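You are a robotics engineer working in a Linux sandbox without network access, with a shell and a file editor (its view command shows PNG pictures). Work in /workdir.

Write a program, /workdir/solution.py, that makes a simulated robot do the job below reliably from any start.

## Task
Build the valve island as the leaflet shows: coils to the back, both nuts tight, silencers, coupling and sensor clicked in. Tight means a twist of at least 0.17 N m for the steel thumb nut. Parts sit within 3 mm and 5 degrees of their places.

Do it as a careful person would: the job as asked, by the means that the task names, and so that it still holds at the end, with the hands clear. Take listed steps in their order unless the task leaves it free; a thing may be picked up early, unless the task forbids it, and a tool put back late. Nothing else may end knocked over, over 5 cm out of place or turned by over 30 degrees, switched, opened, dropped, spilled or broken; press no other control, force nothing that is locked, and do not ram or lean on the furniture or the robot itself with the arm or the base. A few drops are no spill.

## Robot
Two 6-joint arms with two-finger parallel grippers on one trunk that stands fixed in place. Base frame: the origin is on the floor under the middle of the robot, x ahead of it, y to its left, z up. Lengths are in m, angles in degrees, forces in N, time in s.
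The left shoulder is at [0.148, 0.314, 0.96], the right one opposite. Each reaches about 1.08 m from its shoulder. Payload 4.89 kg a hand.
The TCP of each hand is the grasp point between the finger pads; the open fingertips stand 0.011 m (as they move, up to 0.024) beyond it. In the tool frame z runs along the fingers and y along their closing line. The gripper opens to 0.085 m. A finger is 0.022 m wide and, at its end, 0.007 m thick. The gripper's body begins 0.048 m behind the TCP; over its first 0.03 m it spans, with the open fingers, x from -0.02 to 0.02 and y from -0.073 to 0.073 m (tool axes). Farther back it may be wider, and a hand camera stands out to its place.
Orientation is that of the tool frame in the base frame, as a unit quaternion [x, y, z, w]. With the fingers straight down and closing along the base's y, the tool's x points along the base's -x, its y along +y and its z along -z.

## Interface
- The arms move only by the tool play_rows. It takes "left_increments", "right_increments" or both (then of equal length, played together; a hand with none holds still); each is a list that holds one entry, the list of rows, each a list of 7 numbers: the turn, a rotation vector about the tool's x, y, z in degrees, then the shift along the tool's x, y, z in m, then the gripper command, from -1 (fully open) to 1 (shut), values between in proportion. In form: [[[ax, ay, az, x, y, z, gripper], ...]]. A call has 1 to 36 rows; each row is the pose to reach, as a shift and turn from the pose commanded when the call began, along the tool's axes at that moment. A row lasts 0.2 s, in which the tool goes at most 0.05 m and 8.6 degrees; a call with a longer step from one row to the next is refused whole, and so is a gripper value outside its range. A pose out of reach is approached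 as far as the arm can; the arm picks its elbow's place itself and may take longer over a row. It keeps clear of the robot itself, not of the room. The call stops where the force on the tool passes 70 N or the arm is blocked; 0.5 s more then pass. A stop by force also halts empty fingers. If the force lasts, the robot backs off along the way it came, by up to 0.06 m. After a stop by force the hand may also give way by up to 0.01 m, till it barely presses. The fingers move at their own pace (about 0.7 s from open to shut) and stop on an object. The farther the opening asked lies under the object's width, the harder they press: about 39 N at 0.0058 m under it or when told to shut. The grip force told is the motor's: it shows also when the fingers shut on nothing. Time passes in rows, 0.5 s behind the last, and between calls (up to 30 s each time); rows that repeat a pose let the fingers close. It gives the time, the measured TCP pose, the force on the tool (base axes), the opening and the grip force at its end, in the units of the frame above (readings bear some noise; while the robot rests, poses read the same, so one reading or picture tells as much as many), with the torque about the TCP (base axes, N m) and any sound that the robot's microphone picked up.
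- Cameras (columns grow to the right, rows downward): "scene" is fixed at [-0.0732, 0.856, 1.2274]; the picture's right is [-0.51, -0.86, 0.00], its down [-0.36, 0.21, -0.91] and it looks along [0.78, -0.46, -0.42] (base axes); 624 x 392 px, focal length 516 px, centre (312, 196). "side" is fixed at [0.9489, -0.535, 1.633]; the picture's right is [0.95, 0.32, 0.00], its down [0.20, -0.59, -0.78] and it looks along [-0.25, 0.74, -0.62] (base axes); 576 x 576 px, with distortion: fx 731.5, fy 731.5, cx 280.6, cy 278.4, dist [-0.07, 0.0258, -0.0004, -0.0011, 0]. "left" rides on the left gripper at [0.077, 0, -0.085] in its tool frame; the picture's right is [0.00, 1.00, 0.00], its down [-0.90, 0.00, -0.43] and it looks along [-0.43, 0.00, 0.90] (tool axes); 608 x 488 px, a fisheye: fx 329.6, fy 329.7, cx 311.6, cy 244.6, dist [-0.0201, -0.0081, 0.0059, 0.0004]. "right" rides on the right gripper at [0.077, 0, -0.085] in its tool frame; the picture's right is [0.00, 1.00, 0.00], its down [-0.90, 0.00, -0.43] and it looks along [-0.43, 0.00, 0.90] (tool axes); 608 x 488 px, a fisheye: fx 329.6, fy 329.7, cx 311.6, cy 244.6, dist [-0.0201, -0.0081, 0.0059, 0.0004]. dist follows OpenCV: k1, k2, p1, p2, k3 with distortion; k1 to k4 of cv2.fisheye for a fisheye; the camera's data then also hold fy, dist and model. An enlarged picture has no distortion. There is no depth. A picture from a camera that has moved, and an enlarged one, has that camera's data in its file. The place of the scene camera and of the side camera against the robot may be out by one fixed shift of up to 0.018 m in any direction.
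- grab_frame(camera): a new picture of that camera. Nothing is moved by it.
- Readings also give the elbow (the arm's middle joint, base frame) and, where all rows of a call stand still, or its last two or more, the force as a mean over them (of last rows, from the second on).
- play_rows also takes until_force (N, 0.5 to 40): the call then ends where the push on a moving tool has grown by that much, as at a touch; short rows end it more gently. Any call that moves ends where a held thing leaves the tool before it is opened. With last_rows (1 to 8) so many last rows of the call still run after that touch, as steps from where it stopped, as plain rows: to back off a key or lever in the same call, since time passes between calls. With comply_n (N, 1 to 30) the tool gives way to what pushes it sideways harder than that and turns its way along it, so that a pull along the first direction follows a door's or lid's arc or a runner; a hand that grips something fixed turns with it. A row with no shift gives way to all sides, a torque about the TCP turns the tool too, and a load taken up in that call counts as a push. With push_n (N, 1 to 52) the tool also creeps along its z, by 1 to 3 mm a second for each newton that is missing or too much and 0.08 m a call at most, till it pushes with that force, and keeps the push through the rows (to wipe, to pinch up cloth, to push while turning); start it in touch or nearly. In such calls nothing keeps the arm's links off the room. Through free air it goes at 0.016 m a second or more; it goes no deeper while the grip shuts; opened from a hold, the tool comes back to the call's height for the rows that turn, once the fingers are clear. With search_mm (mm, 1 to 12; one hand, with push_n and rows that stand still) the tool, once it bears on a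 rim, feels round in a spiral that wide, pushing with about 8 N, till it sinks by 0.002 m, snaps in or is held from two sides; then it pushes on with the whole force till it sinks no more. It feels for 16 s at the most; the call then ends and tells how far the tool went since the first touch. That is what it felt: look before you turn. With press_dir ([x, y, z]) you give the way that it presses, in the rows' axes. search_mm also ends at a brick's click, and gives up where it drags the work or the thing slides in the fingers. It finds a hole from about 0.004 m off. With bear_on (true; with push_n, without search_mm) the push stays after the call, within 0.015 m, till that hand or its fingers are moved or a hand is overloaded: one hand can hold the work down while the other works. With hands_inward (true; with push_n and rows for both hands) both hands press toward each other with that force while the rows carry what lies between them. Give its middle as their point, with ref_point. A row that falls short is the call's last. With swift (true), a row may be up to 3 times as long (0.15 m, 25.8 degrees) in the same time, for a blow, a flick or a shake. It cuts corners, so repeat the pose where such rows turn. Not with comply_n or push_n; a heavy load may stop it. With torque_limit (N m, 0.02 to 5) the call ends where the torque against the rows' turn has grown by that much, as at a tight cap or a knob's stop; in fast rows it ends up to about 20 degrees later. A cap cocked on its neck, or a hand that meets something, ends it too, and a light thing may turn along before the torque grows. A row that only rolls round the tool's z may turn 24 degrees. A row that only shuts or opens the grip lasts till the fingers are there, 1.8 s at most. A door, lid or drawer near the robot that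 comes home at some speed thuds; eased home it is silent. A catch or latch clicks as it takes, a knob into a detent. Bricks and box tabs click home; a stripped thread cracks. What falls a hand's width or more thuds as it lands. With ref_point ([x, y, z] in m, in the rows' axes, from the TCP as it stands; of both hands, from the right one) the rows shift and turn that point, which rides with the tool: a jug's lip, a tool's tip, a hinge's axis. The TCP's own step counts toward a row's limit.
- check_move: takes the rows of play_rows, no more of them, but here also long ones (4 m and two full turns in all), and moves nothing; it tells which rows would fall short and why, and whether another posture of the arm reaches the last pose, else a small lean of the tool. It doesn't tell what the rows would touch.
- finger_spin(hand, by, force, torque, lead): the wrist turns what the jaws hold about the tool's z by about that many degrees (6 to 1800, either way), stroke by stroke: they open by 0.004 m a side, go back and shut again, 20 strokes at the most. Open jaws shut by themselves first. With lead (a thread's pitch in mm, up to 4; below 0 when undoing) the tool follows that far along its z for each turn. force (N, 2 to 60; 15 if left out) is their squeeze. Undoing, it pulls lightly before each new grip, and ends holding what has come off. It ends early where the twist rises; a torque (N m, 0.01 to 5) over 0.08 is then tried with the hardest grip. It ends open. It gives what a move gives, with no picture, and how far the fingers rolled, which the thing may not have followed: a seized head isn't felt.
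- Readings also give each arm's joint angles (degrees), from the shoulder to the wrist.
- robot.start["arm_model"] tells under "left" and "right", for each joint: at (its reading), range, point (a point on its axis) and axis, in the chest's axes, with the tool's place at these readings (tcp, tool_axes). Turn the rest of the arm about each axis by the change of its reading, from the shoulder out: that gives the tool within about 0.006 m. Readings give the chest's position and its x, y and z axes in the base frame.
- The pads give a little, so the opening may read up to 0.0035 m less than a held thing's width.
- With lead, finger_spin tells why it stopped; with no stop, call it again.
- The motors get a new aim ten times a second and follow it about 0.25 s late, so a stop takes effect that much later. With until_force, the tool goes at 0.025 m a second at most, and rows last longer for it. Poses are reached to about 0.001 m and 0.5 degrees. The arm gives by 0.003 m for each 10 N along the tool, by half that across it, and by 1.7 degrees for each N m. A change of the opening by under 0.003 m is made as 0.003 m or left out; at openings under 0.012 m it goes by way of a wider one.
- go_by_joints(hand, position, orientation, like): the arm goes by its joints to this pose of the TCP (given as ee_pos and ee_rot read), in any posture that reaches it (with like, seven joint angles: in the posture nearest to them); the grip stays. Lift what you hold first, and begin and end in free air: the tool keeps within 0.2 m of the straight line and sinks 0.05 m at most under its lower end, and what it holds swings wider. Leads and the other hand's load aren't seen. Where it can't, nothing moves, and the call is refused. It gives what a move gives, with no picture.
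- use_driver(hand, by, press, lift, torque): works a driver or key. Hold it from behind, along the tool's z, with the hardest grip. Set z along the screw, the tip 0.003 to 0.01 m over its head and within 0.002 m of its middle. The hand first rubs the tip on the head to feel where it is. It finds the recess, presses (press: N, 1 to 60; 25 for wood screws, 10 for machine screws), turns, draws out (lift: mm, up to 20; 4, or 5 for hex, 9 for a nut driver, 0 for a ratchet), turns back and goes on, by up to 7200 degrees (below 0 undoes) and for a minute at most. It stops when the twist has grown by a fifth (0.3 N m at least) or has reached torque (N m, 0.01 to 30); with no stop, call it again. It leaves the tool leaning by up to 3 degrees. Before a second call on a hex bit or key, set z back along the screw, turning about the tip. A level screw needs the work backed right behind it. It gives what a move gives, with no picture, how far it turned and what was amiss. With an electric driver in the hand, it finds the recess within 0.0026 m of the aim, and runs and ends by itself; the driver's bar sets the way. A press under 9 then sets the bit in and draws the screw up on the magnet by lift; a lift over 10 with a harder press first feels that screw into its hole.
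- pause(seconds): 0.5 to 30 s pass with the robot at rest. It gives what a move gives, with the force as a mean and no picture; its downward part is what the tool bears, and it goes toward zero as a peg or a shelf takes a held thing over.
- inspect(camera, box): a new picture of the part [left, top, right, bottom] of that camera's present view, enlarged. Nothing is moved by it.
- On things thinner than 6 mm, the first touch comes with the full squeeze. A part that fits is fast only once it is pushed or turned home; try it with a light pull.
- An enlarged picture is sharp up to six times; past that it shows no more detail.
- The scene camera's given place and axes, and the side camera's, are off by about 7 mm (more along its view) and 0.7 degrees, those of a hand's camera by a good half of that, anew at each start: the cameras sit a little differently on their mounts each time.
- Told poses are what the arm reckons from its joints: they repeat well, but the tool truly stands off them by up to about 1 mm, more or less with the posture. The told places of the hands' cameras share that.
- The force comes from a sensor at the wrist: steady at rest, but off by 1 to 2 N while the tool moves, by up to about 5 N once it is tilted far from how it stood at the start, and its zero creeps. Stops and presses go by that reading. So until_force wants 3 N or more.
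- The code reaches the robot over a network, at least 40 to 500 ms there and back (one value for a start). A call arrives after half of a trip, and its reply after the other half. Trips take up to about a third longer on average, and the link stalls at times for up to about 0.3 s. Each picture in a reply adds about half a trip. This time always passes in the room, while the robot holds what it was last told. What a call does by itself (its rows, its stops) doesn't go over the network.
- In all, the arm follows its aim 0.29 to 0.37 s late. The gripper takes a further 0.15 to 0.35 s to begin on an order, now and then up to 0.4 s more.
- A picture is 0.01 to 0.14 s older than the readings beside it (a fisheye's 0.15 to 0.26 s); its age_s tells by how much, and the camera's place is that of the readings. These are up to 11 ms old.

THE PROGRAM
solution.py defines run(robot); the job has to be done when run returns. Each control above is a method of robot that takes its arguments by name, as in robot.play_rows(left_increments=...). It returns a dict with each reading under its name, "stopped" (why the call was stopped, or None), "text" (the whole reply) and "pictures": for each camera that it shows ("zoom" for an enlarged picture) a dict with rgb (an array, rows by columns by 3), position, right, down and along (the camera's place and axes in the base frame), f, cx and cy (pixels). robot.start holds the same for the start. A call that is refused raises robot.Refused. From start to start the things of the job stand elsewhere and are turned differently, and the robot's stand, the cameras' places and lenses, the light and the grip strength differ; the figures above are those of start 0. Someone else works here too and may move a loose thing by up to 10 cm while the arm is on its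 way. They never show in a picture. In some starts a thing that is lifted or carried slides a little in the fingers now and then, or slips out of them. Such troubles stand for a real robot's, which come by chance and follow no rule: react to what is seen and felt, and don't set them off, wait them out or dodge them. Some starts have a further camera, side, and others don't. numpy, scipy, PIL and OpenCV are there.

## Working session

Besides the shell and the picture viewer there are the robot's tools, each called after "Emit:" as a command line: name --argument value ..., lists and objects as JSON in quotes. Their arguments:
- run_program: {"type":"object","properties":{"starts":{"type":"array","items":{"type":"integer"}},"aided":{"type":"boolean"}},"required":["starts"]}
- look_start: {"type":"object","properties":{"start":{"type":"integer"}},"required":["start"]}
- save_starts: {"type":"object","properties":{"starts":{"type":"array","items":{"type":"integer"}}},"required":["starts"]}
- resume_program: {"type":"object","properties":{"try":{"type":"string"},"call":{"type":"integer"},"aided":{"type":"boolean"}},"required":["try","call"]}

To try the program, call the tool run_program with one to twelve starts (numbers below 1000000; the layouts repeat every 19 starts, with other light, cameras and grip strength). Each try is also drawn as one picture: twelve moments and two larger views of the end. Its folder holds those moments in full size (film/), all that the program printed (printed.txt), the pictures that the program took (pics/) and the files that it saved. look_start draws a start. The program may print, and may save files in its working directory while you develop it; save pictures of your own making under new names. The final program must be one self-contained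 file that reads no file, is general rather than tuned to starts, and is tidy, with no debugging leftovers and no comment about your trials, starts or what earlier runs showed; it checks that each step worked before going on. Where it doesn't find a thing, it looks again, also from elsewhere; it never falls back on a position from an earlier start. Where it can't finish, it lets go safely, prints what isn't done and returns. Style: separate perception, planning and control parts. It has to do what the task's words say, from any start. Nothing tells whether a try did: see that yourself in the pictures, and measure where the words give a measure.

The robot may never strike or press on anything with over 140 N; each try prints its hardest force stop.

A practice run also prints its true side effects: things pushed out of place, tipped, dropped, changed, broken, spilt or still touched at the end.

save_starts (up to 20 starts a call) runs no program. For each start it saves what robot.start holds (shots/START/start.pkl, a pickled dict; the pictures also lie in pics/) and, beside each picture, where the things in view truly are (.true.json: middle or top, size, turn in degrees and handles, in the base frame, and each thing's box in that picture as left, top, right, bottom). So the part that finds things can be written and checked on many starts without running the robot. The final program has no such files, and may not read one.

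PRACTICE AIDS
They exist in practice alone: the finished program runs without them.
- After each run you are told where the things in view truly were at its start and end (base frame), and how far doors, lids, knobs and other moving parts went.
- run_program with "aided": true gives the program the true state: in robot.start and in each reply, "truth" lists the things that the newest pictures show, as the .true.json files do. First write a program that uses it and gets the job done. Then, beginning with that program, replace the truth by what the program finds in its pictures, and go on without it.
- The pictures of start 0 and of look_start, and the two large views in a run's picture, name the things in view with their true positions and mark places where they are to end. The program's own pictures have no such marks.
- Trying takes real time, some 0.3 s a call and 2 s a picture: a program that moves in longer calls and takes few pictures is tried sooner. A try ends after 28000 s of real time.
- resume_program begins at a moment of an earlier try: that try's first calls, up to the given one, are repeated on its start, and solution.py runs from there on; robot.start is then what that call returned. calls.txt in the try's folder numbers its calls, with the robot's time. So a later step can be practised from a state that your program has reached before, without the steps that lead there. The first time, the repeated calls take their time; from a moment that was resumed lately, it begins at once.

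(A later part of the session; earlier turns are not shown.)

```bash
cd /workdir && cat src/c_view.py src/d_find.py
```

```text
# ======================================================================================
# Perception: pictures, and shapes fitted to them
# ======================================================================================

BENCH_COLOUR = np.array([85, 108, 96])

# The ranges of View.chroma that count as each colour.
COLOURS = {
    "black": ((-0.10, 0.15), (-0.10, 0.15), (-9, -0.30)),
    "pale": ((-0.06, 0.12), (-0.11, 0.05), (-0.45, 9)),
    "brass": ((-0.03, 0.35), (-1.10, -0.45), (-9, 9)),
    "yellow": ((0.05, 0.32), (-2.50, -0.70), (-9, 9)),
    "orange": ((0.40, 0.85), (-0.65, -0.26), (-9, 9)),
    "red": ((0.50, 2.00), (-0.18, 0.10), (-9, 9)),
    "green": ((-2.00, -0.42), (-1.00, -0.25), (-9, 9)),
    "blue": ((-1.00, -0.15), (0.30, 1.50), (-9, 9)),
}
LOOKALIKES = {"pale": "black", "brass": "yellow", "orange": "red", "red": "orange"}


class Camera:
    """Where a camera sits on its carrier, and its colour balance; both are refined during the job."""

    def __init__(self, mount):
        self.mount = mount
        self.gains = np.ones(3, np.float32)


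def told_camera_pose(picture):
    axes = np.column_stack([picture["right"], picture["down"], picture["along"]])
    return frame(picture["position"], Rotation.from_matrix(axes).as_matrix())


def sample(image, uv):
    """The image's values at pixel places of any shape; zero outside."""
    flat = uv.reshape(-1, 2).astype(np.float32)
    grid = np.pad(flat, ((0, -len(flat) % 1024 + 1024), (0, 0))).reshape(-1, 1024, 2)
    values = cv2.remap(image, grid, None, cv2.INTER_LINEAR, borderMode=cv2.BORDER_CONSTANT)
    return values.reshape(-1, *image.shape[2:])[:len(flat)].reshape(*uv.shape[:-1], *image.shape[2:])


def ramp(x, zero, one):
    return np.clip((x - zero) / (one - zero), 0, 1)


class View:
    """One picture, taken by a camera whose carrier (the tool, or the room) had the given pose."""

    def __init__(self, picture, camera, carrier, opening=None):
        self.picture, self.camera, self.carrier, self.opening = picture, camera, carrier, opening
        self.rgb = np.asarray(picture["rgb"])
        self.f = picture["f"]
        self._maps = {}

    @property
    def pose(self):
        return self.carrier @ self.camera.mount

    @property
    def eye(self):
        return self.pose[:3, 3]

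    def pixels(self, local):
        """Pixel places of points given in the camera's frame."""
        flat = local[..., :2] / np.maximum(local[..., 2:], 1e-4)
        if self.picture.get("model") == "fisheye":
            radius = np.maximum(np.linalg.norm(flat, axis=-1, keepdims=True), 1e-9)
            theta = np.arctan(radius)
            flat = flat / radius * theta * (1 + sum(k * theta ** (2 * i + 2) for i, k in enumerate(self.picture["dist"])))
        return flat * self.f + [self.picture["cx"], self.picture["cy"]]

    def project(self, points):
        return self.pixels(carry(inverse(self.pose), points))

    def scale(self, point):
        """Pixels to the metre at that point."""
        return self.f / np.linalg.norm(point - self.eye)

    def shows(self, point):
        """Whether the point is in the picture and not behind the hand."""
        return carry(inverse(self.pose), point)[2] > 0.02 and sample(self.clear, self.project(point[None]))[0] > 0.5

    def silhouette(self, solids, pose):
        mask = np.zeros(self.rgb.shape[:2], np.uint8)
        to_camera = inverse(self.pose) @ pose
        for solid in solids:
            local = carry(to_camera, solid.wire)
            local = local[local[:, 2] > 0.15 * np.linalg.norm(local, axis=1)]
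            if len(local) > 2:
                cv2.fillConvexPoly(mask, cv2.convexHull(self.pixels(local).round().astype(np.int32)), 1)
        return mask

    @cached_property
    def inside(self):
        mask = np.zeros(self.rgb.shape[:2], np.float32)
        mask[4:-4, 4:-4] = ndimage.maximum_filter(self.rgb.max(2), 5)[4:-4, 4:-4] > 0
        return ndimage.minimum_filter(mask, 5)

    @cached_property
    def clear(self):
        """One where the picture shows the room and not the hand itself."""
        if self.opening is None:
            return self.inside
        hand = self.silhouette(hand_shape(round(self.opening / MM)).solids[1:], self.carrier)
        return self.inside * (1 - ndimage.maximum_filter(hand, 1 + 2 * round(self.f * 0.02)))

    @cached_property
    def tones(self):
        return cv2.GaussianBlur(np.log(self.rgb.astype(np.float32) + 25), (0, 0), 0.9)

    def directions(self, level):
        """Edge directions (as doubled angles, of length one on a clear edge) of the picture shrunk by 2 ** level."""
        if level not in self._maps:
            small = self.tones
            for _ in range(level):
                small = cv2.pyrDown(small)
            small = cv2.GaussianBlur(small, (0, 0), 0.6)
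            gx, gy = (cv2.Sobel(small, cv2.CV_32F, *order) / 2.6 for order in ((1, 0), (0, 1)))
            xx, yy, xy = (gx * gx).sum(2), (gy * gy).sum(2), (gx * gy).sum(2)
            self._maps[level] = np.dstack([xx - yy, 2 * xy]) / (xx + yy + 0.2 ** 2)[..., None]
        return self._maps[level]

    def likeness(self, name):
        """How much each pixel looks like the named colour, from zero to one."""
        if name not in self._maps:
            limits = zip(self.chroma, COLOURS[name], (0.07, 0.07, 0.2))
            self._maps[name] = np.min([ramp(np.minimum(x - low, high - x), -soft, 0) for x, (low, high), soft in limits],
                                      0).astype(np.float32)
        return self._maps[name]

    def forget_colours(self):
        self._maps.clear()
        self.__dict__.pop("chroma", None)

    @cached_property
    def chroma(self):
        """Logarithms of red over green and of blue over green, and of the brightness against the bench's."""
        balanced = cv2.GaussianBlur(self.rgb.astype(np.float32), (0, 0), 1.0) * self.camera.gains
        r, g, b = logs = np.moveaxis(np.log(balanced + 8), 2, 0)
        return r - g, b - g, logs.max(0) - np.log(BENCH_COLOUR[1] + 8)

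    def edge_offsets(self, uv, normals, reach):
        """How far along each normal the nearest clear edge lies (pixels), and how clear it is."""
        steps = np.arange(-reach - 1, reach + 2)
        along = normals[:, ::-1] * [1, -1]
        profile = sum(sample(self.tones, (uv + k * along)[:, None] + steps[:, None] * normals[:, None])
                      for k in (-1.5, 0, 1.5)) / 3
        slope = np.linalg.norm(profile[:, 2:] - profile[:, :-2], axis=2)
        peaks = (slope[:, 1:-1] >= slope[:, 2:]) & (slope[:, 1:-1] > slope[:, :-2])
        merit = peaks * slope[:, 1:-1] / (slope[:, 1:-1] + 0.25) * np.exp(-(steps[2:-2] / reach) ** 2)
        best, rows = merit.argmax(1), np.arange(len(uv))
        before, peak, after = (slope[rows, best + k] for k in range(3))
        between = 0.5 * (before - after) / np.minimum(before - 2 * peak + after, -1e-6)
        clearness = ramp(peak, 0.03, 0.12) * (merit.max(1) > 0)
        return steps[2:-2][best] + np.clip(between, -0.5, 0.5), clearness


def uncovered(view, shape, pose, points, covers):
    """Which of the shape's points are not hidden by any of the covers, which are pairs of shape and pose."""
    keep = np.ones(len(points), bool)
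    sight = np.linspace(carry(pose, shape.centre), view.eye, 40)
    for cover, cover_pose in covers:
        back = inverse(cover_pose)
        if np.linalg.norm(carry(back, sight) - cover.centre, axis=1).min() < cover.radius + shape.radius + 5 * MM:
            keep &= ~cover.hides(carry(back @ pose, points), carry(back, view.eye))
    return keep


def outline(view, shape, pose, covers=()):
    """The shape's edges as the view should show them: points in the shape's frame, pixels, normals, lengths."""
    edges = shape.edges(carry(inverse(pose), view.eye))
    keep = uncovered(view, shape, pose, edges[0], covers)
    points, tangents, lengths = (column[keep] for column in edges)
    uv = view.project(carry(pose, points))
    along = (view.project(carry(pose, points + tangents * 1e-4)) - uv) / 1e-4
    return points, uv, unit(along)[:, ::-1] * [1, -1], lengths * np.linalg.norm(along, axis=1)


@dataclass
class EdgeMatch:
    """Points of a shape and the picture edges that were found for them."""
    view: View
    points: np.ndarray
    normals: np.ndarray
    found: np.ndarray
    weights: np.ndarray
    expected: float

    def misses(self, pose):
        return np.sum((self.view.project(carry(pose, self.points)) - self.found) * self.normals, 1)


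def match_edges(view, shape, pose, reach, covers=(), held=False):
    """Looks for the shape's edges within reach (metres) of where they should be, but not behind the covers."""
    points, uv, normals, lengths = outline(view, shape, pose, covers)
    keep = sample(view.inside if held else view.clear, uv) > 0.99
    scale = view.scale(carry(pose, shape.centre))
    offsets, clearness = view.edge_offsets(uv[keep], normals[keep], max(3, round(reach * scale)))
    shares = np.minimum(lengths[keep] / scale / shape.step, 1)
    return EdgeMatch(view, points[keep], normals[keep], uv[keep] + offsets[:, None] * normals[keep],
                     clearness * shares, shares.sum())


@dataclass
class Fit:
    pose: np.ndarray
    support: float      # the share of the expected edges that the pictures show there
    colour: float       # the share of the expected colours that they show there
    seen: float         # how many times over all the pictures together had it in view

    @property
    def rating(self):
        return self.support * min(1.0, 0.1 + 1.2 * self.colour) * min(1.0, self.seen / 0.8)


def refine(shape, pose, views, spread, reaches=(3 * MM, 2 * MM, MM, 0.5 * MM), prior=None, axes=None, **options):
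    """Moves the shape onto the pictures' edges.

    spread tells how far it may leave the prior pose: along the three axes (MM) and about them (degrees).
    """
    prior = pose if prior is None else prior
    pivot = frame(carry(prior, shape.centre), None if axes is None else axes[:3, :3])
    relative = inverse(pivot) @ prior
    sigma = np.asarray(spread, float) * ([MM] * 3 + [DEG] * 3)
    start = inverse(pivot) @ pose @ inverse(relative)
    state = np.r_[start[:3, 3], rotvec(start)]

    def posed(six):
        return pivot @ twist(six) @ relative

    for reach in np.repeat(reaches, 2):
        matches = [match_edges(view, shape, posed(state), reach, **options) for view in views]
        scales = np.concatenate([np.full(len(m.points), m.view.scale(pivot[:3, 3])) for m in matches])
        weights = np.concatenate([m.weights for m in matches])

        def misses(six):
            return np.concatenate([m.misses(posed(six)) for m in matches])

        miss = misses(state)
        slopes = np.stack([(misses(state + step) - miss) / 1e-5 for step in np.eye(6) * 1e-5], 1)
        noise = np.hypot(0.7, 0.2 * MM * scales)
        change = np.zeros(6)
        for width in (1.0, 0.6, 0.4, 0.3):
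            w = weights / noise ** 2 / (1 + ((miss + slopes @ change) / np.maximum(width * reach * scales, 0.8)) ** 2) ** 2
            change = np.linalg.solve(slopes.T * w @ slopes / 4 + np.diag(sigma ** -2),
                                     -slopes.T * w @ miss / 4 - state / sigma ** 2)
        state = state + change
    close = np.abs(miss + slopes @ change) < np.maximum(1.0, 0.45 * MM * scales)
    expected = sum(m.expected for m in matches)
    colour = share_of(colour_scores(view, shape, posed(state), np.zeros((1, 3)), **options) for view in views)
    whole = np.mean([np.minimum(shape.edges(carry(inverse(pose), view.eye))[2] / shape.step, 1).sum() for view in views])
    return Fit(posed(state), (weights * close).sum() / max(expected, 1), colour[0], expected / whole)


def edge_scores(view, shape, pose, shifts, blur, covers=(), held=False):
    """For each shift of the shape: the length (metres) of its edges that agree with the picture's, and that in view."""
    to_camera, scale = inverse(view.pose), view.scale(carry(pose, shape.centre))
    points, _, normals, lengths = outline(view, shape, pose, covers)
    uv = view.pixels(carry(to_camera @ pose, points) + (shifts @ to_camera[:3, :3].T)[:, None])
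    level = int(np.clip(np.round(np.log2(blur * scale / 1.3)), 0, 4))
    doubled = np.c_[normals[:, 0] ** 2 - normals[:, 1] ** 2, 2 * normals[:, 0] * normals[:, 1]]
    weights = sample(view.inside if held else view.clear, uv) * lengths / scale
    agreement = np.sum(sample(view.directions(level), uv / 2 ** level) * doubled, 2)
    return np.array([(weights * agreement).sum(1), weights.sum(1)])


def colour_scores(view, shape, pose, shifts, covers=(), held=False):
    """For each shift of the shape: the area of its coloured faces that shows their colour, and that in view."""
    to_camera = inverse(view.pose)
    faces = shape.faces(carry(inverse(pose), view.eye))
    keep = uncovered(view, shape, pose, faces[0], covers)
    points, areas, names = (column[keep] for column in faces)
    uv = view.pixels(carry(to_camera @ pose, points) + (shifts @ to_camera[:3, :3].T)[:, None])
    weights = sample(view.inside if held else view.clear, uv) * areas
    agreement = np.zeros_like(weights)
    for name in set(names):
        agreement[:, names == name] = sample(view.likeness(name), uv[:, names == name])
    return np.array([(weights * agreement).sum(1), weights.sum(1)])


def share_of(scores):
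    agreeing, seen = sum(scores)
    return agreeing / np.maximum(seen, 0.6 * seen.max() + 1e-12)


def best_shift(shape, pose, views, shifts, blur, **options):
    """The merit and the pose of the shift at which edges and colours agree best with the pictures."""
    edge = share_of(edge_scores(view, shape, pose, shifts, blur, **options) for view in views)
    merit = edge + 0.7 * share_of(colour_scores(view, shape, pose, shifts, **options) for view in views)
    return merit.max(), shifted(pose, shifts[merit.argmax()])
# ======================================================================================
# Perception: the manifold, the camera's mount and the loose parts
# ======================================================================================

def manifold_guesses(views, bench_height, count=2):
    """Rough poses of the manifold, best first: a bright plate of its size with darker ground all round."""
    cell, cells = 5 * MM, 300
    offsets = (np.arange(cells) - cells / 2) * cell
    grid = np.stack([*np.meshgrid(offsets, offsets), np.zeros((cells, cells))], -1)
    middle = frame([0.6, 0.2, bench_height - BENCH * MM])
    flats, hits, guesses = [], [], []
    for view in views:
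        uv = view.project(carry(middle, grid))
        seen, tone = sample(view.clear, uv), sample(view.tones[..., 0], uv)
        flats.append(np.dstack([seen, seen * tone, seen * tone ** 2]))
    for yaw in range(0, 180, 3):
        spin = cv2.getRotationMatrix2D((cells / 2, cells / 2), yaw, 1)
        merit = sum(plate_merit(cv2.warpAffine(flat, spin, (cells, cells))) for flat in flats)
        hits.append((merit.max(), middle @ turn("z", yaw) @ frame(grid[np.unravel_index(merit.argmax(), merit.shape)])))
    for _, pose in sorted(hits, key=lambda hit: -hit[0]):
        if len(guesses) < count and all(gap(pose, other)[0] > 0.12 for other in guesses):
            guesses.append(pose if pose[:2, 1] @ pose[:2, 3] > 0 else pose @ turn("z", 180))
    return guesses


def plate_merit(flat):
    """Rates each cell of a top view (seen, tone, squared tone) as the middle of the manifold."""
    def patch(size, shift=(0, 0)):
        sums = np.roll(cv2.blur(flat, size), shift, (1, 0))
        seen = np.maximum(sums[..., 0], 1e-3)
        return sums[..., 1] / seen, sums[..., 2] / seen, seen

    top, square, seen = patch((61, 13))
    sides = [patch((61, 3), (0, s * 11)) for s in (-1, 1)] + [patch((4, 13), (s * 36, 0)) for s in (-1, 1)]
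    contrast = np.min([np.where(part > 0.3, top - tone, 9) for tone, _, part in sides], 0)
    uneven = np.sqrt(np.maximum(square - top ** 2, 0))
    return np.clip(contrast - uneven, 0, 0.6) * seen * (seen > 0.5) * np.mean([side[2] for side in sides], 0)


def square_grid(half, step):
    offsets = np.arange(-round(half / step), round(half / step) + 1) * step
    return np.array([(x, y, 0) for x in offsets for y in offsets])


def lock_on_manifold(view, guess, reach):
    """The manifold as this one picture shows it, from a guess that may be off by reach (metres)."""
    shifts = square_grid(reach, 2.5 * MM)
    middle, towards = guess[:3, 3], view.eye - guess[:3, 3]
    hits = []
    for nearer in np.arange(-reach, reach + MM, 8 * MM):
        for yaw in np.arange(-2, 3) * reach / (15 * MM):
            pose = frame(middle + unit(towards) * nearer, guess[:3, :3]) @ turn("z", yaw)
            merit = edge_scores(view, MANIFOLD, pose, shifts, 2.5 * MM)[0]
            hits.append((merit.max(), shifted(pose, shifts[merit.argmax()])))
    best = sorted(hits, key=lambda hit: -hit[0])[:3]
    fits = [refine(MANIFOLD, pose, [view], (30, 30, 30, 1.5, 1.5, 5), (5 * MM, 3 * MM, 2 * MM, MM)) for _, pose in best]
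    return max(fits, key=lambda fit: fit.support)


def calibrate(camera, views, poses):
    """Finds the camera's true mount, and returns the one manifold pose that agrees with all the views."""
    manifold = frame(np.mean([pose[:3, 3] for pose in poses], 0)) @ turn("z", heading(poses[0]))
    for _ in range(2):
        matches = [match_edges(view, MANIFOLD, pose, 1.5 * MM) for view, pose in zip(views, poses)]
        mount, start = camera.mount, manifold

        def misses(x):
            camera.mount = mount @ twist(x[:6])
            pose = start @ twist(np.r_[x[6:9], 0, 0, x[9]])
            return np.concatenate([m.misses(pose) * m.weights for m in matches] + [x[:6] * 50])

        x = least_squares(misses, np.zeros(10), x_scale=1e-3).x
        x = least_squares(misses, x, x_scale=1e-3, loss="cauchy", f_scale=0.5).x
        misses(x)
        manifold = start @ twist(np.r_[x[6:9], 0, 0, x[9]])
        poses = [manifold] * len(views)
    return manifold


def balance_colours(camera, views, manifold):
    """Sets the camera's gains so that the bench has its known colour."""
    points = carry(manifold, square_grid(0.2, 0.01) * [1.7, 1, 1] + [0, 0, BENCH * MM])
    pixels = [sample(view.rgb, uv)[sample(view.clear, uv) > 0.99] for view in views for uv in [view.project(points)]]
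    camera.gains = (BENCH_COLOUR / np.median(np.vstack(pixels), 0)).astype(np.float32)
    for view in views:
        view.forget_colours()


def find_leaflet(views, manifold):
    """The leaflet stands behind the manifold and faces the robot."""
    shifts = np.array([(x, y, 0) for x in range(-180, 181, 5) for y in range(-70, 71, 5)]) * MM @ manifold[:3, :3].T
    hits = []
    for yaw in (-4, 0, 4):
        guess = manifold @ at_mm(0, 160, BENCH) @ turn("z", yaw) @ turn("x", -LEAFLET_LEAN)
        merit = sum(edge_scores(view, LEAFLET, guess, shifts, 5 * MM)[0] for view in views)
        merit *= share_of(colour_scores(view, LEAFLET, guess, shifts) for view in views)
        hits.append((merit.max(), shifted(guess, shifts[merit.argmax()])))
    _, pose = max(hits, key=lambda hit: hit[0])
    return refine(LEAFLET, pose, views, (20, 20, 1, 0.5, 0.2, 5), (10 * MM, 6 * MM, 3 * MM, 2 * MM), axes=manifold)


class TopView:
    """Several pictures seen as maps of level planes, on a grid in the manifold's frame."""

    CELL = 2.5 * MM

    def __init__(self, views, manifold, bounds):
        self.views, self.manifold = views, manifold
        x0, x1, y0, y1 = np.array(bounds) * MM
        self.grid = np.dstack(np.meshgrid(np.arange(x0, x1, self.CELL), np.arange(y0, y1, self.CELL), 0.0))
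        self._pixels = {}

    def colour_maps(self, colour, heights, known):
        """How much each cell shows the colour at each height, leaving out known things of that colour."""
        layers, worktop, alike = [], box(*WORKTOP, BENCH - 1, BENCH), {colour, LOOKALIKES.get(colour, colour)}
        for view in self.views:
            seen = view.clear * (view.silhouette([worktop], self.manifold) if colour == "pale" else 1)
            for shape, pose in known:
                mask = view.silhouette([s for s in shape.solids if alike & {s.top, s.side}], pose)
                seen *= 1 - cv2.dilate(mask, np.ones((3, 3)))
            layers.append(np.dstack([seen * view.likeness(colour), seen]))
        for height in heights:
            if height not in self._pixels:
                points = carry(self.manifold, self.grid + UP * height).astype(np.float32)
                self._pixels[height] = [view.project(points).astype(np.float32) for view in self.views]
            total = sum(sample(layer, uv) for layer, uv in zip(layers, self._pixels[height]))
            yield total[..., 0] / np.maximum(total[..., 1], 0.8)

    def patches(self, colour, size, heights, known, count):
        """Frames on the likeliest patches of that colour and size."""
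        yaws = np.arange(0, 180, 7 * MM / size.max() / DEG) if np.ptp(size) > 4 * MM else [0]
        offsets = square_grid(np.linalg.norm(size) / 2 + 8 * MM, self.CELL)
        kernels = []
        for yaw in yaws:
            beyond = (np.abs(offsets @ turn("z", yaw)[:3, :2]) - size / 2).max(1).reshape(round(len(offsets) ** 0.5), -1).T
            inner, ring = beyond < -MM, (beyond > 2 * MM) & (beyond < 8 * MM)
            kernels.append((inner / inner.sum() - 0.6 * ring / ring.sum()).astype(np.float32))
        hits = []
        for height, layer in zip(heights, self.colour_maps(colour, heights, known)):
            merits = np.array([cv2.filter2D(layer, -1, kernel, borderType=cv2.BORDER_CONSTANT) for kernel in kernels])
            merit = merits.max(0)
            for row, column in np.argwhere((merit > 0.12) & (merit == cv2.dilate(merit, np.ones((7, 7))))):
                yaw = yaws[merits[:, row, column].argmax()]
                hits.append((merit[row, column], self.manifold @ frame(self.grid[row, column] + UP * height) @ turn("z", yaw)))
        found = []
        for _, pose in sorted(hits, key=lambda hit: -hit[0]):
            if len(found) < count and all(np.linalg.norm((pose - other)[:2, 3]) > 14 * MM for other in found):
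                found.append(pose)
        return found


def is_level(pose):
    return np.abs(pose[2, :3]).max() > np.cos(2 * DEG)


def fit_part(kind, guesses, views, covers, reach=12 * MM):
    """The best fit of a part near any of the guessed poses."""
    centre = carry(guesses[0], kind.shape.centre)
    views = [view for view in views if any(view.shows(p) for p in [centre, *carry(guesses[0], kind.shape.ends)])]
    views = sorted(views, key=lambda view: -view.scale(centre) * view.shows(centre))[:4]
    if not views:
        return Fit(guesses[0], 0, 0, 0)
    step = reach / 4
    shifts = np.vstack([square_grid(reach, step) + UP * level * step for level in (-4, -2, 0, 2, 4)])
    hits = [best_shift(kind.shape, guess, views, shifts, step, covers=covers) for guess in guesses]
    reaches, fits = (max(1.5 * step, 3 * MM), 2 * MM, MM, 0.5 * MM), []
    for _, pose in sorted(hits, key=lambda hit: -hit[0])[:3]:
        fit = refine(kind.shape, pose, views, (6, 6, 6, 0.3, 0.3, 10), reaches, covers=covers)
        tilted = refine(kind.shape, fit.pose, views, (6, 6, 6, 10, 10, 10), reaches, covers=covers)
        fits.append(fit if is_level(fit.pose) and fit.rating > tilted.rating - 0.05 else tilted)
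        if fits[-1].rating > 0.8 and len(fits) > 1:
            break
    return max(fits, key=lambda fit: fit.rating)


def lies_well(shape, pose, manifold, known):
    """Whether a thing can lie there: on the bench or on something known, and not inside it."""
    points = carry(pose, shape.skin)
    x, y, _ = carry(inverse(manifold) @ pose, shape.centre) / MM
    above_bench = points[:, 2].min() - manifold[2, 3] - BENCH * MM
    nearest = min(above_bench, *(other.distance(carry(inverse(place), points)).min() for other, place in known))
    return WORKTOP[0] < x < WORKTOP[1] and WORKTOP[2] < y < WORKTOP[3] and abs(nearest) < 5 * MM


def search(kind, rests, top, floors, known, count):
    """Fits of parts of one kind in the top view, best first. floors are the heights (MM) that they may lie at."""
    fits = []
    for rest in rests:
        middle, size = kind.patch(rest)
        heights = [round(floor + middle[2] / MM) // 4 * 4 * MM for floor in floors]
        for patch in top.patches(kind.colour, size, heights, known, count + 2):
            guesses = [patch @ spin @ frame(-middle) @ rest for spin in kind.doubts(rest)]
            fits.append(fit_part(kind, guesses, top.views, known))
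    found = []
    for fit in sorted(fits, key=lambda fit: -fit.rating):
        centres = [carry(other.pose, kind.shape.centre) for other in found]
        is_new = all(np.linalg.norm(carry(fit.pose, kind.shape.centre) - centre) > 14 * MM for centre in centres)
        if is_new and lies_well(kind.shape, fit.pose, top.manifold, known):
            found.append(fit)
    return found
```

```bash
cd /workdir && cat src/e_scene.py src/f_reach.py src/g_plan.py src/h_control.py
```

```text
@dataclass(eq=False)
class Place:
    """Where a part belongs, in the manifold's frame."""
    name: str
    kind: Kind
    pose: np.ndarray
    entry: float        # how far (MM) above that it first meets its pins, stud or port


@dataclass(eq=False)
class Part:
    kind: Kind
    pose: np.ndarray = None     # None while it is lost or in the hand
    place: Place = None         # set once it is built in


class Scene:
    """What is known about the bench."""

    def __init__(self, manifold, leaflet):
        self.manifold, self.leaflet = manifold, leaflet
        self.parts = [Part(kind) for kind in KINDS for _ in range(kind.count)]

    def things(self, without=None):
        """Pairs of shape and pose."""
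        parts = [(p.kind.shape, p.pose) for p in self.parts if p.pose is not None and p is not without]
        return [(MANIFOLD, self.manifold), (FIXTURES, self.manifold), (LEAFLET, self.leaflet), *parts]

    def lost(self, kind):
        return [part for part in self.parts if part.kind is kind and part.pose is None]

    def search(self, views, kinds=KINDS, bounds=WORKTOP, floors=(BENCH, BENCH + 12), least=0.45):
        """Looks in the views for the lost parts of these kinds: standing upright first, then lying in any way."""
        top = TopView(views, self.manifold, bounds)
        for upright in (True, False):
            for kind in kinds:
                rests, lost = kind.rests[:1] if upright else kind.rests, self.lost(kind)
                for part, fit in zip(lost, search(kind, rests, top, floors, self.things(), len(lost)) if lost else ()):
                    if fit.rating > (least + 0.07 if upright else least):
                        part.pose = kind.righted(fit.pose)

    def recheck(self, view, without=None):
        """Forgets where the loose parts are that the view should show plainly but does not. Returns them."""
        gone = []
        for part in self.parts:
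            if part.pose is None or part.place or part is without or not view.shows(carry(part.pose, part.kind.shape.centre)):
                continue
            fit = refine(part.kind.shape, part.pose, [view], (1.5, 1.5, 1, 0.5, 0.5, 2), (2 * MM, MM), covers=self.things(part))
            if fit.seen > 0.6 and fit.support * min(1.0, 0.5 + fit.colour) < 0.35:
                gone.append(part)
        for part in gone:
            part.pose = None
        return gone


def leaflet_steps():
    """The places in the order of the leaflet."""
    def port(name, kind):
        return Place(name, kind, at_mm(*PORTS[name][:2], -STEM) @ turn("z", 30), STEM)

    return [*(Place(f"gasket {i + 1}", GASKETS, at_mm(x), PIN_TOP) for i, x in enumerate(STATIONS)),
            *(Place(kind.name, kind, at_mm(x, 0, 4), PIN_TOP - 4) for kind, x in zip(VALVES, STATIONS)),
            port("back silencer", SILENCERS), port("front silencer", SILENCERS),
            port("sensor", SENSORS), port("coupling", COUPLINGS),
            Place("hold-down bar", BARS, at_mm(0, 0, 38), STUD_TOP - 38),
            *(Place(f"{side} nut", NUTS, at_mm(x, 0, 48), STUD_TOP - 48) for side, x in zip(("left", "right"), STUDS))]
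# ======================================================================================
# Planning: reach and clearance
# ======================================================================================

def swing(axis, a, b):
    """The angle (degrees) from a to b about the axis."""
    return np.arctan2(axis @ np.cross(a, b), a @ b - (a @ axis) * (b @ axis)) / DEG


def wrapped(degrees):
    return (degrees + 180) % 360 - 180


@dataclass
class Posture:
    roll: float         # the last joint's reading
    bend: float         # the elbow's angle away from the stretched arm
    links: np.ndarray   # points along the wrist and forearm


class Reach:
    """Inverse kinematics of one arm, for the posture family it starts in (elbow up)."""

    LINK_RADIUS = 0.06

    def __init__(self, model, chest):
        self.points = carry(chest, model["point"])
        self.axes = unit(np.array(model["axis"]) @ chest[:3, :3].T)
        tcp, tool_axes = carry(chest, model["tcp"]), np.array(model["tool_axes"]) @ chest[:3, :3].T
        base, shoulder, _, elbow, wrist, hinge, _ = self.points
        across = self.axes[1]
        self.tool_length = (tcp - hinge) @ tool_axes[2]
        centre = tcp - self.tool_length * tool_axes[2]
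        self.sideways = (centre - base) @ across
        self.wrist_sideways = (wrist - centre) @ across
        self.wrist_length = (centre - wrist) @ unit(np.cross(across, -tool_axes[2]))
        self.upper, self.fore = (np.linalg.norm(np.cross(b - a, across)) for a, b in ((shoulder, elbow), (elbow, wrist)))
        self.roll_sense = np.sign(self.axes[6] @ tool_axes[2])
        self.roll_zero = model["at"][6] - self.roll_sense * swing(tool_axes[2], np.cross(across, -tool_axes[2]), tool_axes[0])
        self.roll_limit = min(np.abs(model["range"][6])) - 6

    def posture(self, pose):
        base, along = self.points[0], pose[:3, 2]
        centre = pose[:3, 3] - self.tool_length * along
        out = (centre - base) * [1, 1, 0]
        bearing = np.arctan2(out[1], out[0]) - np.arcsin(np.clip(self.sideways / np.linalg.norm(out), -1, 1))
        forward, across = np.array([np.cos(bearing), np.sin(bearing), 0]), np.array([-np.sin(bearing), np.cos(bearing), 0])
        hinge = unit(np.cross(across, -along))
        corner = centre - self.wrist_length * hinge
        span = np.array([(corner - base) @ forward, corner[2] - base[2]])
        cosine = (span @ span - self.upper ** 2 - self.fore ** 2) / (2 * self.upper * self.fore)
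        bend = np.arccos(np.clip(cosine, -1, 1))
        rise = np.arctan2(span[1], span[0]) + np.arctan2(self.fore * np.sin(bend), self.upper + self.fore * np.cos(bend))
        elbow = base + self.upper * (np.cos(rise) * forward + np.sin(rise) * UP)
        wrist = corner + self.wrist_sideways * across
        links = [centre + 0.05 * along, centre - 0.02 * along, corner, (corner + wrist) / 2,
                 *np.linspace(wrist, elbow, 6)]
        roll = wrapped(self.roll_zero + self.roll_sense * swing(along, hinge, pose[:3, 0]))
        return Posture(roll, bend / DEG, np.array(links))

    def allows(self, pose):
        posture = self.posture(pose)
        return 15 < posture.bend < 158 and abs(posture.roll) < self.roll_limit

    def between(self, a, b, share):
        """A pose on the straight way from a to b; the last joint turns the way that keeps it in its range."""
        first, last = self.posture(a).roll, self.posture(b).roll
        lean = np.cross(a[:3, 2], b[:3, 2])
        lean = unit(lean) * np.arctan2(np.linalg.norm(lean), a[:3, 2] @ b[:3, 2])
        pose = frame(a[:3, 3] + (b[:3, 3] - a[:3, 3]) * share, cv2.Rodrigues(lean * share)[0] @ a[:3, :3])
        return pose @ turn("z", self.roll_sense * (first + (last - first) * share - self.posture(pose).roll))


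def tool_axes(facing, lean=0.0):
    """Fingers down with the camera looking towards the compass direction; lean tips the fingers that way."""
    return turn("z", facing) @ turn("y", 180 - lean)


def looking_at(point, distance, facing, lean, mount):
    """The tool pose that puts the point in the middle of the hand camera's picture."""
    axes = tool_axes(facing, lean)
    return shifted(axes, point - carry(axes @ mount, [0, 0, distance]))
class Obstacles:
    """Everything on the bench but one part, for clearance checks."""

    def __init__(self, scene, reach, without=None):
        self.reach, self.manifold = reach, scene.manifold
        self.to_bench = inverse(scene.manifold)
        things = [(shape, self.to_bench @ pose) for shape, pose in scene.things(without)] + [(SURROUNDINGS, np.eye(4))]
        self.solids = [(solid, inverse(pose)) for shape, pose in things for solid in shape.solids]
        corners = [carry(pose, solid.corners) for shape, pose in things for solid in shape.solids]
        self.low, self.high = np.array([c.min(0) for c in corners]), np.array([c.max(0) for c in corners])

    def distance(self, pose, points, limit):
        """The least distance, up to the limit, between anything and the points carried by the pose."""
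        points = carry(self.to_bench @ pose, points)
        close = ((self.low - limit < points.max(0)) & (self.high + limit > points.min(0))).all(1)
        for i in np.flatnonzero(close):
            near = points[((points > self.low[i] - limit) & (points < self.high[i] + limit)).all(1)]
            if len(near):
                solid, back = self.solids[i]
                limit = min(limit, solid.distance(carry(back, near)).min())
                if limit < 0:
                    break
        return limit

    def height(self, pose, points):
        return carry(self.to_bench @ pose, points)[:, 2].min() - BENCH * MM

    def arm_fits(self, tool):
        """Whether the arm reaches the pose with its wrist and forearm clear."""
        room, links = self.reach.LINK_RADIUS + 10 * MM, self.reach.posture(tool).links
        return self.reach.allows(tool) and min(self.height(np.eye(4), links), self.distance(np.eye(4), links, room)) >= room

    def room(self, tool, points, limit):
        return min(self.height(tool, points), self.distance(tool, points, limit)) if self.arm_fits(tool) else -1

    def is_free(self, a, b, points, margin):
        distance, angle = gap(a, b)
        angle = max(angle, abs(self.reach.posture(a).roll - self.reach.posture(b).roll))
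        shares = np.linspace(0, 1, 2 + int(distance / 0.012 + angle / 6))
        return all(self.room(self.reach.between(a, b, share), points, margin) >= margin for share in shares)

    def route(self, start, goal, points, margin=12 * MM):
        """Waypoints for the tool with the points that it carries: straight, or up, across and down."""
        ends = [self.room(pose, points, margin) for pose in (start, goal)]
        if min(ends) > 0 and self.is_free(start, goal, points, max(min(ends) - MM, 0.8 * min(ends))):
            return [goal]
        for rise in np.arange(0, 0.32, 0.02):
            level = max(start[2, 3], goal[2, 3]) + rise
            tops = [self.raised(pose, level) for pose in (start, goal)]
            for way in (tops, [tops[0], *map(self.drawn_forward, tops), tops[1]]):
                if all(self.is_free(a, b, points, margin) for a, b in zip(way, way[1:])):
                    return [b for a, b in zip([start] + way, way) if gap(a, b) > (MM, 0)] + [goal]
        raise Trouble("there is no free way for the hand")

    def raised(self, pose, level):
        """The pose at that height, drawn towards the shoulder as far as the arm's reach demands."""
        pose = shifted(pose, UP * (level - pose[2, 3]))
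        inward = unit((self.reach.points[0] - pose[:3, 3]) * [1, 1, 0])
        return next((near for step in np.arange(0, 0.1, 0.01) if self.reach.allows(near := shifted(pose, inward * step))), pose)

    def drawn_forward(self, pose):
        behind = max(0.0, (self.to_bench @ pose)[1, 3] - 0.02)
        return shifted(pose, -behind * self.manifold[:3, 1])

    def free_spots(self, radius, near, count=3):
        """Frames on the open bench, well within reach, where a part of that radius can be set down."""
        spots = []
        for x in range(WORKTOP[0] + 60, WORKTOP[1] - 60, 20):
            for y in range(WORKTOP[2] + 50, 130, 20):
                spot = self.manifold @ at_mm(x, y, BENCH)
                room = min(self.distance(spot, np.array([[0, 0, 0.002]]), 0.15), (y - WORKTOP[2]) * MM) - radius
                if self.reach.posture(shifted(tool_axes(heading(self.manifold, 1)), spot[:3, 3])).bend > 45:
                    spots.append((min(room, 0.05) - 0.05 * np.linalg.norm(spot[:3, 3] - near), spot))
        found = []
        for _, spot in sorted(spots, key=lambda spot: -spot[0]):
            if len(found) < count and all(gap(spot, other)[0] > 0.06 for other in found):
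                found.append(spot)
        return found


# ======================================================================================
# Planning: grasps
# ======================================================================================

PAD_WIDTH, PAD_LENGTH, PAD_THICKNESS = 22 * MM, 37 * MM, 7 * MM
FLOOR_GAP = 0.7 * MM
HOVER = 70 * MM
RELEASE_GAP = 3.5 * MM


@dataclass
class Grasp:
    tool: np.ndarray    # the tool's pose in the part's frame
    width: float
    cost: float


@dataclass
class Plan:
    grasp: Grasp
    opening: float      # of the fingers on the way in
    goal: np.ndarray    # where the part is taken
    cost: float
    final: bool = True  # False if it is only set down there, to be taken anew


def grasps(kind, pose, goal, lean_limit):
    """The ways to hold a part that suit both the way it lies and the way it is to lie."""
    downs = [-pose[2, :3], -goal[2, :3]]
    floors = [(kind.shape.corners @ down).max() for down in downs]
    for way in kind.pinches:
        level = [down - (down @ way.across) * way.across for down in downs]
        if min(np.linalg.norm(down) for down in level) < 0.6:
            continue
        to_pick = swing(way.across, level[1], level[0])
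        for angle in {*range(-50, 51, 10), -45, 45, round(to_pick), round(to_pick / 2)}:
            along = cv2.Rodrigues(way.across * angle * DEG)[0] @ unit(level[1])
            pick_lean, put_lean = (angle_between(along, down) for down in downs)
            if pick_lean <= 56 and put_lean <= lean_limit:
                cost = way.cost + (pick_lean / 30) ** 2 + (put_lean / 20) ** 2
                for across in (way.across, -way.across):
                    axes = np.column_stack([np.cross(across, along), across, along])
                    yield from pad_places(kind, way, axes, zip(downs, floors), cost)


def pad_places(kind, way, axes, floors, cost):
    """Grasps with the given tool axes, with the pads at various places on the part's faces."""
    face, floors = way.face @ axes, [(down @ axes, floor) for down, floor in floors]
    middle, reach = face.mean(0), np.abs(face[:, 0] - face[:, 0].mean()).max()
    whole = min(len(face), np.sum((np.abs(face[:, 0] - middle[0]) < PAD_WIDTH / 2) & (face[:, 2] < face[:, 2].min() + kind.depth * MM)) + 1)
    for aside in np.arange(-24, 25, 4) * MM:
        if abs(aside) > max(reach - 6 * MM, 0 if kind.lean < 5 else 4.1 * MM):
            continue
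        x = middle[0] + aside + kind.offset * MM
        within = face[np.abs(face[:, 0] - x) < PAD_WIDTH / 2 - MM]
        if not len(within):
            continue
        corner = np.array([PAD_WIDTH / 2, way.width / 2 + PAD_THICKNESS])
        deepest = min(within[:, 2].min() + kind.depth * MM,
                      *((floor - FLOOR_GAP - down[:2] @ (x, middle[1]) - np.abs(down[:2]) @ corner) / down[2]
                        for down, floor in floors))
        for tip in deepest - np.array([0, 3, 6, 9]) * MM:
            held = within[within[:, 2] < tip]
            if len(held) > 0.3 * whole and tip - held[:, 2].min() > 2.5 * MM:
                lever = np.linalg.norm(held.mean(0)[0] - middle[0] - kind.offset * MM)
                price = cost + 3 * max(0.0, 1 - len(held) / whole) + (lever / 0.016) ** 2 + abs(aside) / 0.016
                yield Grasp(frame(axes @ [x, middle[1], tip - fingertip(way.width)], axes), way.width, price)


def backed(tool, distance):
    return tool @ frame([0, 0, -distance])


def hand_cost(obstacles, tool, opening):
    """How awkward it is to bring the hand to that pose along its fingers; infinite if it cannot get there."""
    hand, ample = hand_shape(round(opening / MM)), 6 * MM
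    if not (obstacles.arm_fits(tool) and obstacles.arm_fits(backed(tool, HOVER))) or obstacles.height(tool, hand.corners) < 0:
        return np.inf
    room = obstacles.distance(tool, hand.skin, ample)
    for distance in (15 * MM, 35 * MM, HOVER):
        room = room if room < MM else min(room, obstacles.distance(backed(tool, distance), hand.skin[::3], ample))
    if room < MM or obstacles.height(tool, hand.solids[0].corners) < 15 * MM:
        return np.inf
    posture = obstacles.reach.posture(tool)
    return 0.2 * ((ample - room) / MM) ** 2 + 0.4 * (posture.roll / 150) ** 2 + max(0.0, 30 - posture.bend) / 15


def plan_move(kind, pose, goals, lean_limit, obstacles, tool_now):
    """The best way to take a part from where it lies to any of the goals, which all lie the same way up."""
    best = None
    for grasp in sorted(grasps(kind, pose, goals[0], lean_limit), key=lambda grasp: grasp.cost):
        bound = best.cost if best else np.inf
        if grasp.cost >= bound:
            break
        tool = pose @ grasp.tool
        cost = grasp.cost + 0.5 * gap(tool_now, tool)[1] / 180
        choices = [(hand_cost(obstacles, tool, opening) + penalty, opening) for spare, penalty in ((12, 0), (7, 0.7))
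                   for opening in [min(FULL_OPENING, grasp.width + spare * MM)]]
        pick_cost, opening = min(choices)
        for goal in goals if cost + pick_cost < bound else ():
            total = cost + pick_cost + hand_cost(obstacles, goal @ grasp.tool, min(FULL_OPENING, grasp.width + 2 * RELEASE_GAP))
            if total < bound:
                best, bound = Plan(grasp, opening, goal, total), total
    return best


def plan_part(part, place, obstacles, tool_now):
    """Plans to take the part straight to its place, or else to an open spot where it stands better."""
    kind = part.kind
    goals = [obstacles.manifold @ place.pose @ twin for twin in kind.symmetries if twin[2, 2] > 0]
    plan = plan_move(kind, part.pose, goals, kind.lean, obstacles, tool_now)
    if plan:
        return plan
    spots = obstacles.free_spots(kind.shape.radius, part.pose[:3, 3])
    for rest in sorted(kind.rests, key=lambda rest: -rest[2, 2]):
        if rest[2, 2] > part.pose[2, 2] - 0.3:
            goals = [spot @ turn("z", yaw) @ rest for spot in spots for yaw in range(0, 360, 45)]
            plan = plan_move(kind, part.pose, goals, 56, obstacles, tool_now)
            if plan:
                plan.final = False
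                return plan
    raise Trouble(f"the hand cannot get at the {kind.name}")
# ======================================================================================
# Control
# ======================================================================================

ROW_SECONDS = 0.2
MAX_ROWS = 36


class Arm:
    """One arm with its gripper and camera."""

    def __init__(self, robot, side):
        self.robot, self.side, self.readings = robot, side, robot.start
        chest = frame(robot.start["chest position"], np.transpose(robot.start["chest axes"]))
        self.reach = Reach(robot.start["arm_model"][side], chest)
        self.asked_opening = FULL_OPENING
        self.lens = robot.start["pictures"].get(side) or robot.grab_frame(camera=side)["pictures"][side]
        self.told_mount = inverse(self.pose) @ told_camera_pose(self.lens)
        self.camera = Camera(self.told_mount)

    def read(self, name):
        return self.readings[f"{self.side}_{name}"]

    @property
    def pose(self):
        return frame(self.read("ee_pos"), Rotation.from_quat(self.read("ee_rot")).as_matrix())

    @property
    def opening(self):
        return self.read("opening")

    def view_of(self, picture):
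        """The camera's axes are told with more digits than the tool's, so the tool's turn is taken from them."""
        axes = told_camera_pose(picture) @ inverse(self.told_mount)
        return View(picture, self.camera, frame(self.pose[:3, 3], axes[:3, :3]), self.opening)

    def look(self):
        return self.view_of(self.robot.grab_frame(camera=self.side)["pictures"][self.side])

    def zoom(self, points, margin=12):
        """An enlarged picture of the part of the view that holds the points."""
        whole = View(self.lens, self.camera, self.pose)
        uv, size = whole.project(points), np.array(whole.rgb.shape[1::-1])
        half = np.clip(np.ptp(uv, axis=0).max() / 2 + margin, 50, 215)
        middle = np.clip((uv.max(0) + uv.min(0)) / 2, half, size - half)
        corners = [int(round(c)) for c in (*(middle - half), *(middle + half))]
        return self.view_of(self.robot.inspect(camera=self.side, box=corners)["pictures"]["zoom"])

    def play(self, poses, **options):
        """Runs one row for each pose. Returns why the arm stopped early, or None."""
        grip = float(np.clip(1 - 2 * self.asked_opening / FULL_OPENING, -1, 1))
        origin = self.pose
        for first in range(0, len(poses), MAX_ROWS):
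            steps = [inverse(origin) @ pose for pose in poses[first:first + MAX_ROWS]]
            rows = [[*map(float, rotvec(step) / DEG), *map(float, step[:3, 3]), grip] for step in steps]
            self.readings = self.robot.play_rows(**{f"{self.side}_increments": [rows]}, **options)
            if self.readings["stopped"]:
                return self.readings["stopped"]
            origin = origin @ steps[-1]
        return None

    def glide(self, start, goal, speed):
        """Poses, one for each row, that ease from start to goal."""
        distance, angle = gap(start, goal)
        angle = max(angle, abs(self.reach.posture(goal).roll - self.reach.posture(start).roll))
        count = int(max(distance / (speed * ROW_SECONDS), angle / 7.5)) + 2
        while True:
            steps = np.minimum(np.minimum(np.arange(1, count + 1), np.arange(count, 0, -1)), 2)
            poses = [self.reach.between(start, goal, share) for share in np.cumsum(steps) / steps.sum()]
            gaps = np.array([gap(a, b) for a, b in zip([start] + poses, poses)])
            if gaps[:, 0].max() < 0.048 and gaps[:, 1].max() < 8.4:
                return poses
            count += 1

    def move(self, *goals, speed=0.2, **options):
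        """Goes through the goals on straight lines and comes to rest."""
        poses = [self.pose]
        for goal in goals:
            poses += self.glide(poses[-1], goal, speed) + [goal]
        return self.play(poses[1:] + [goals[-1]], **options)

    def set_opening(self, opening):
        self.asked_opening = opening
        return self.play([self.pose] * 3)
```

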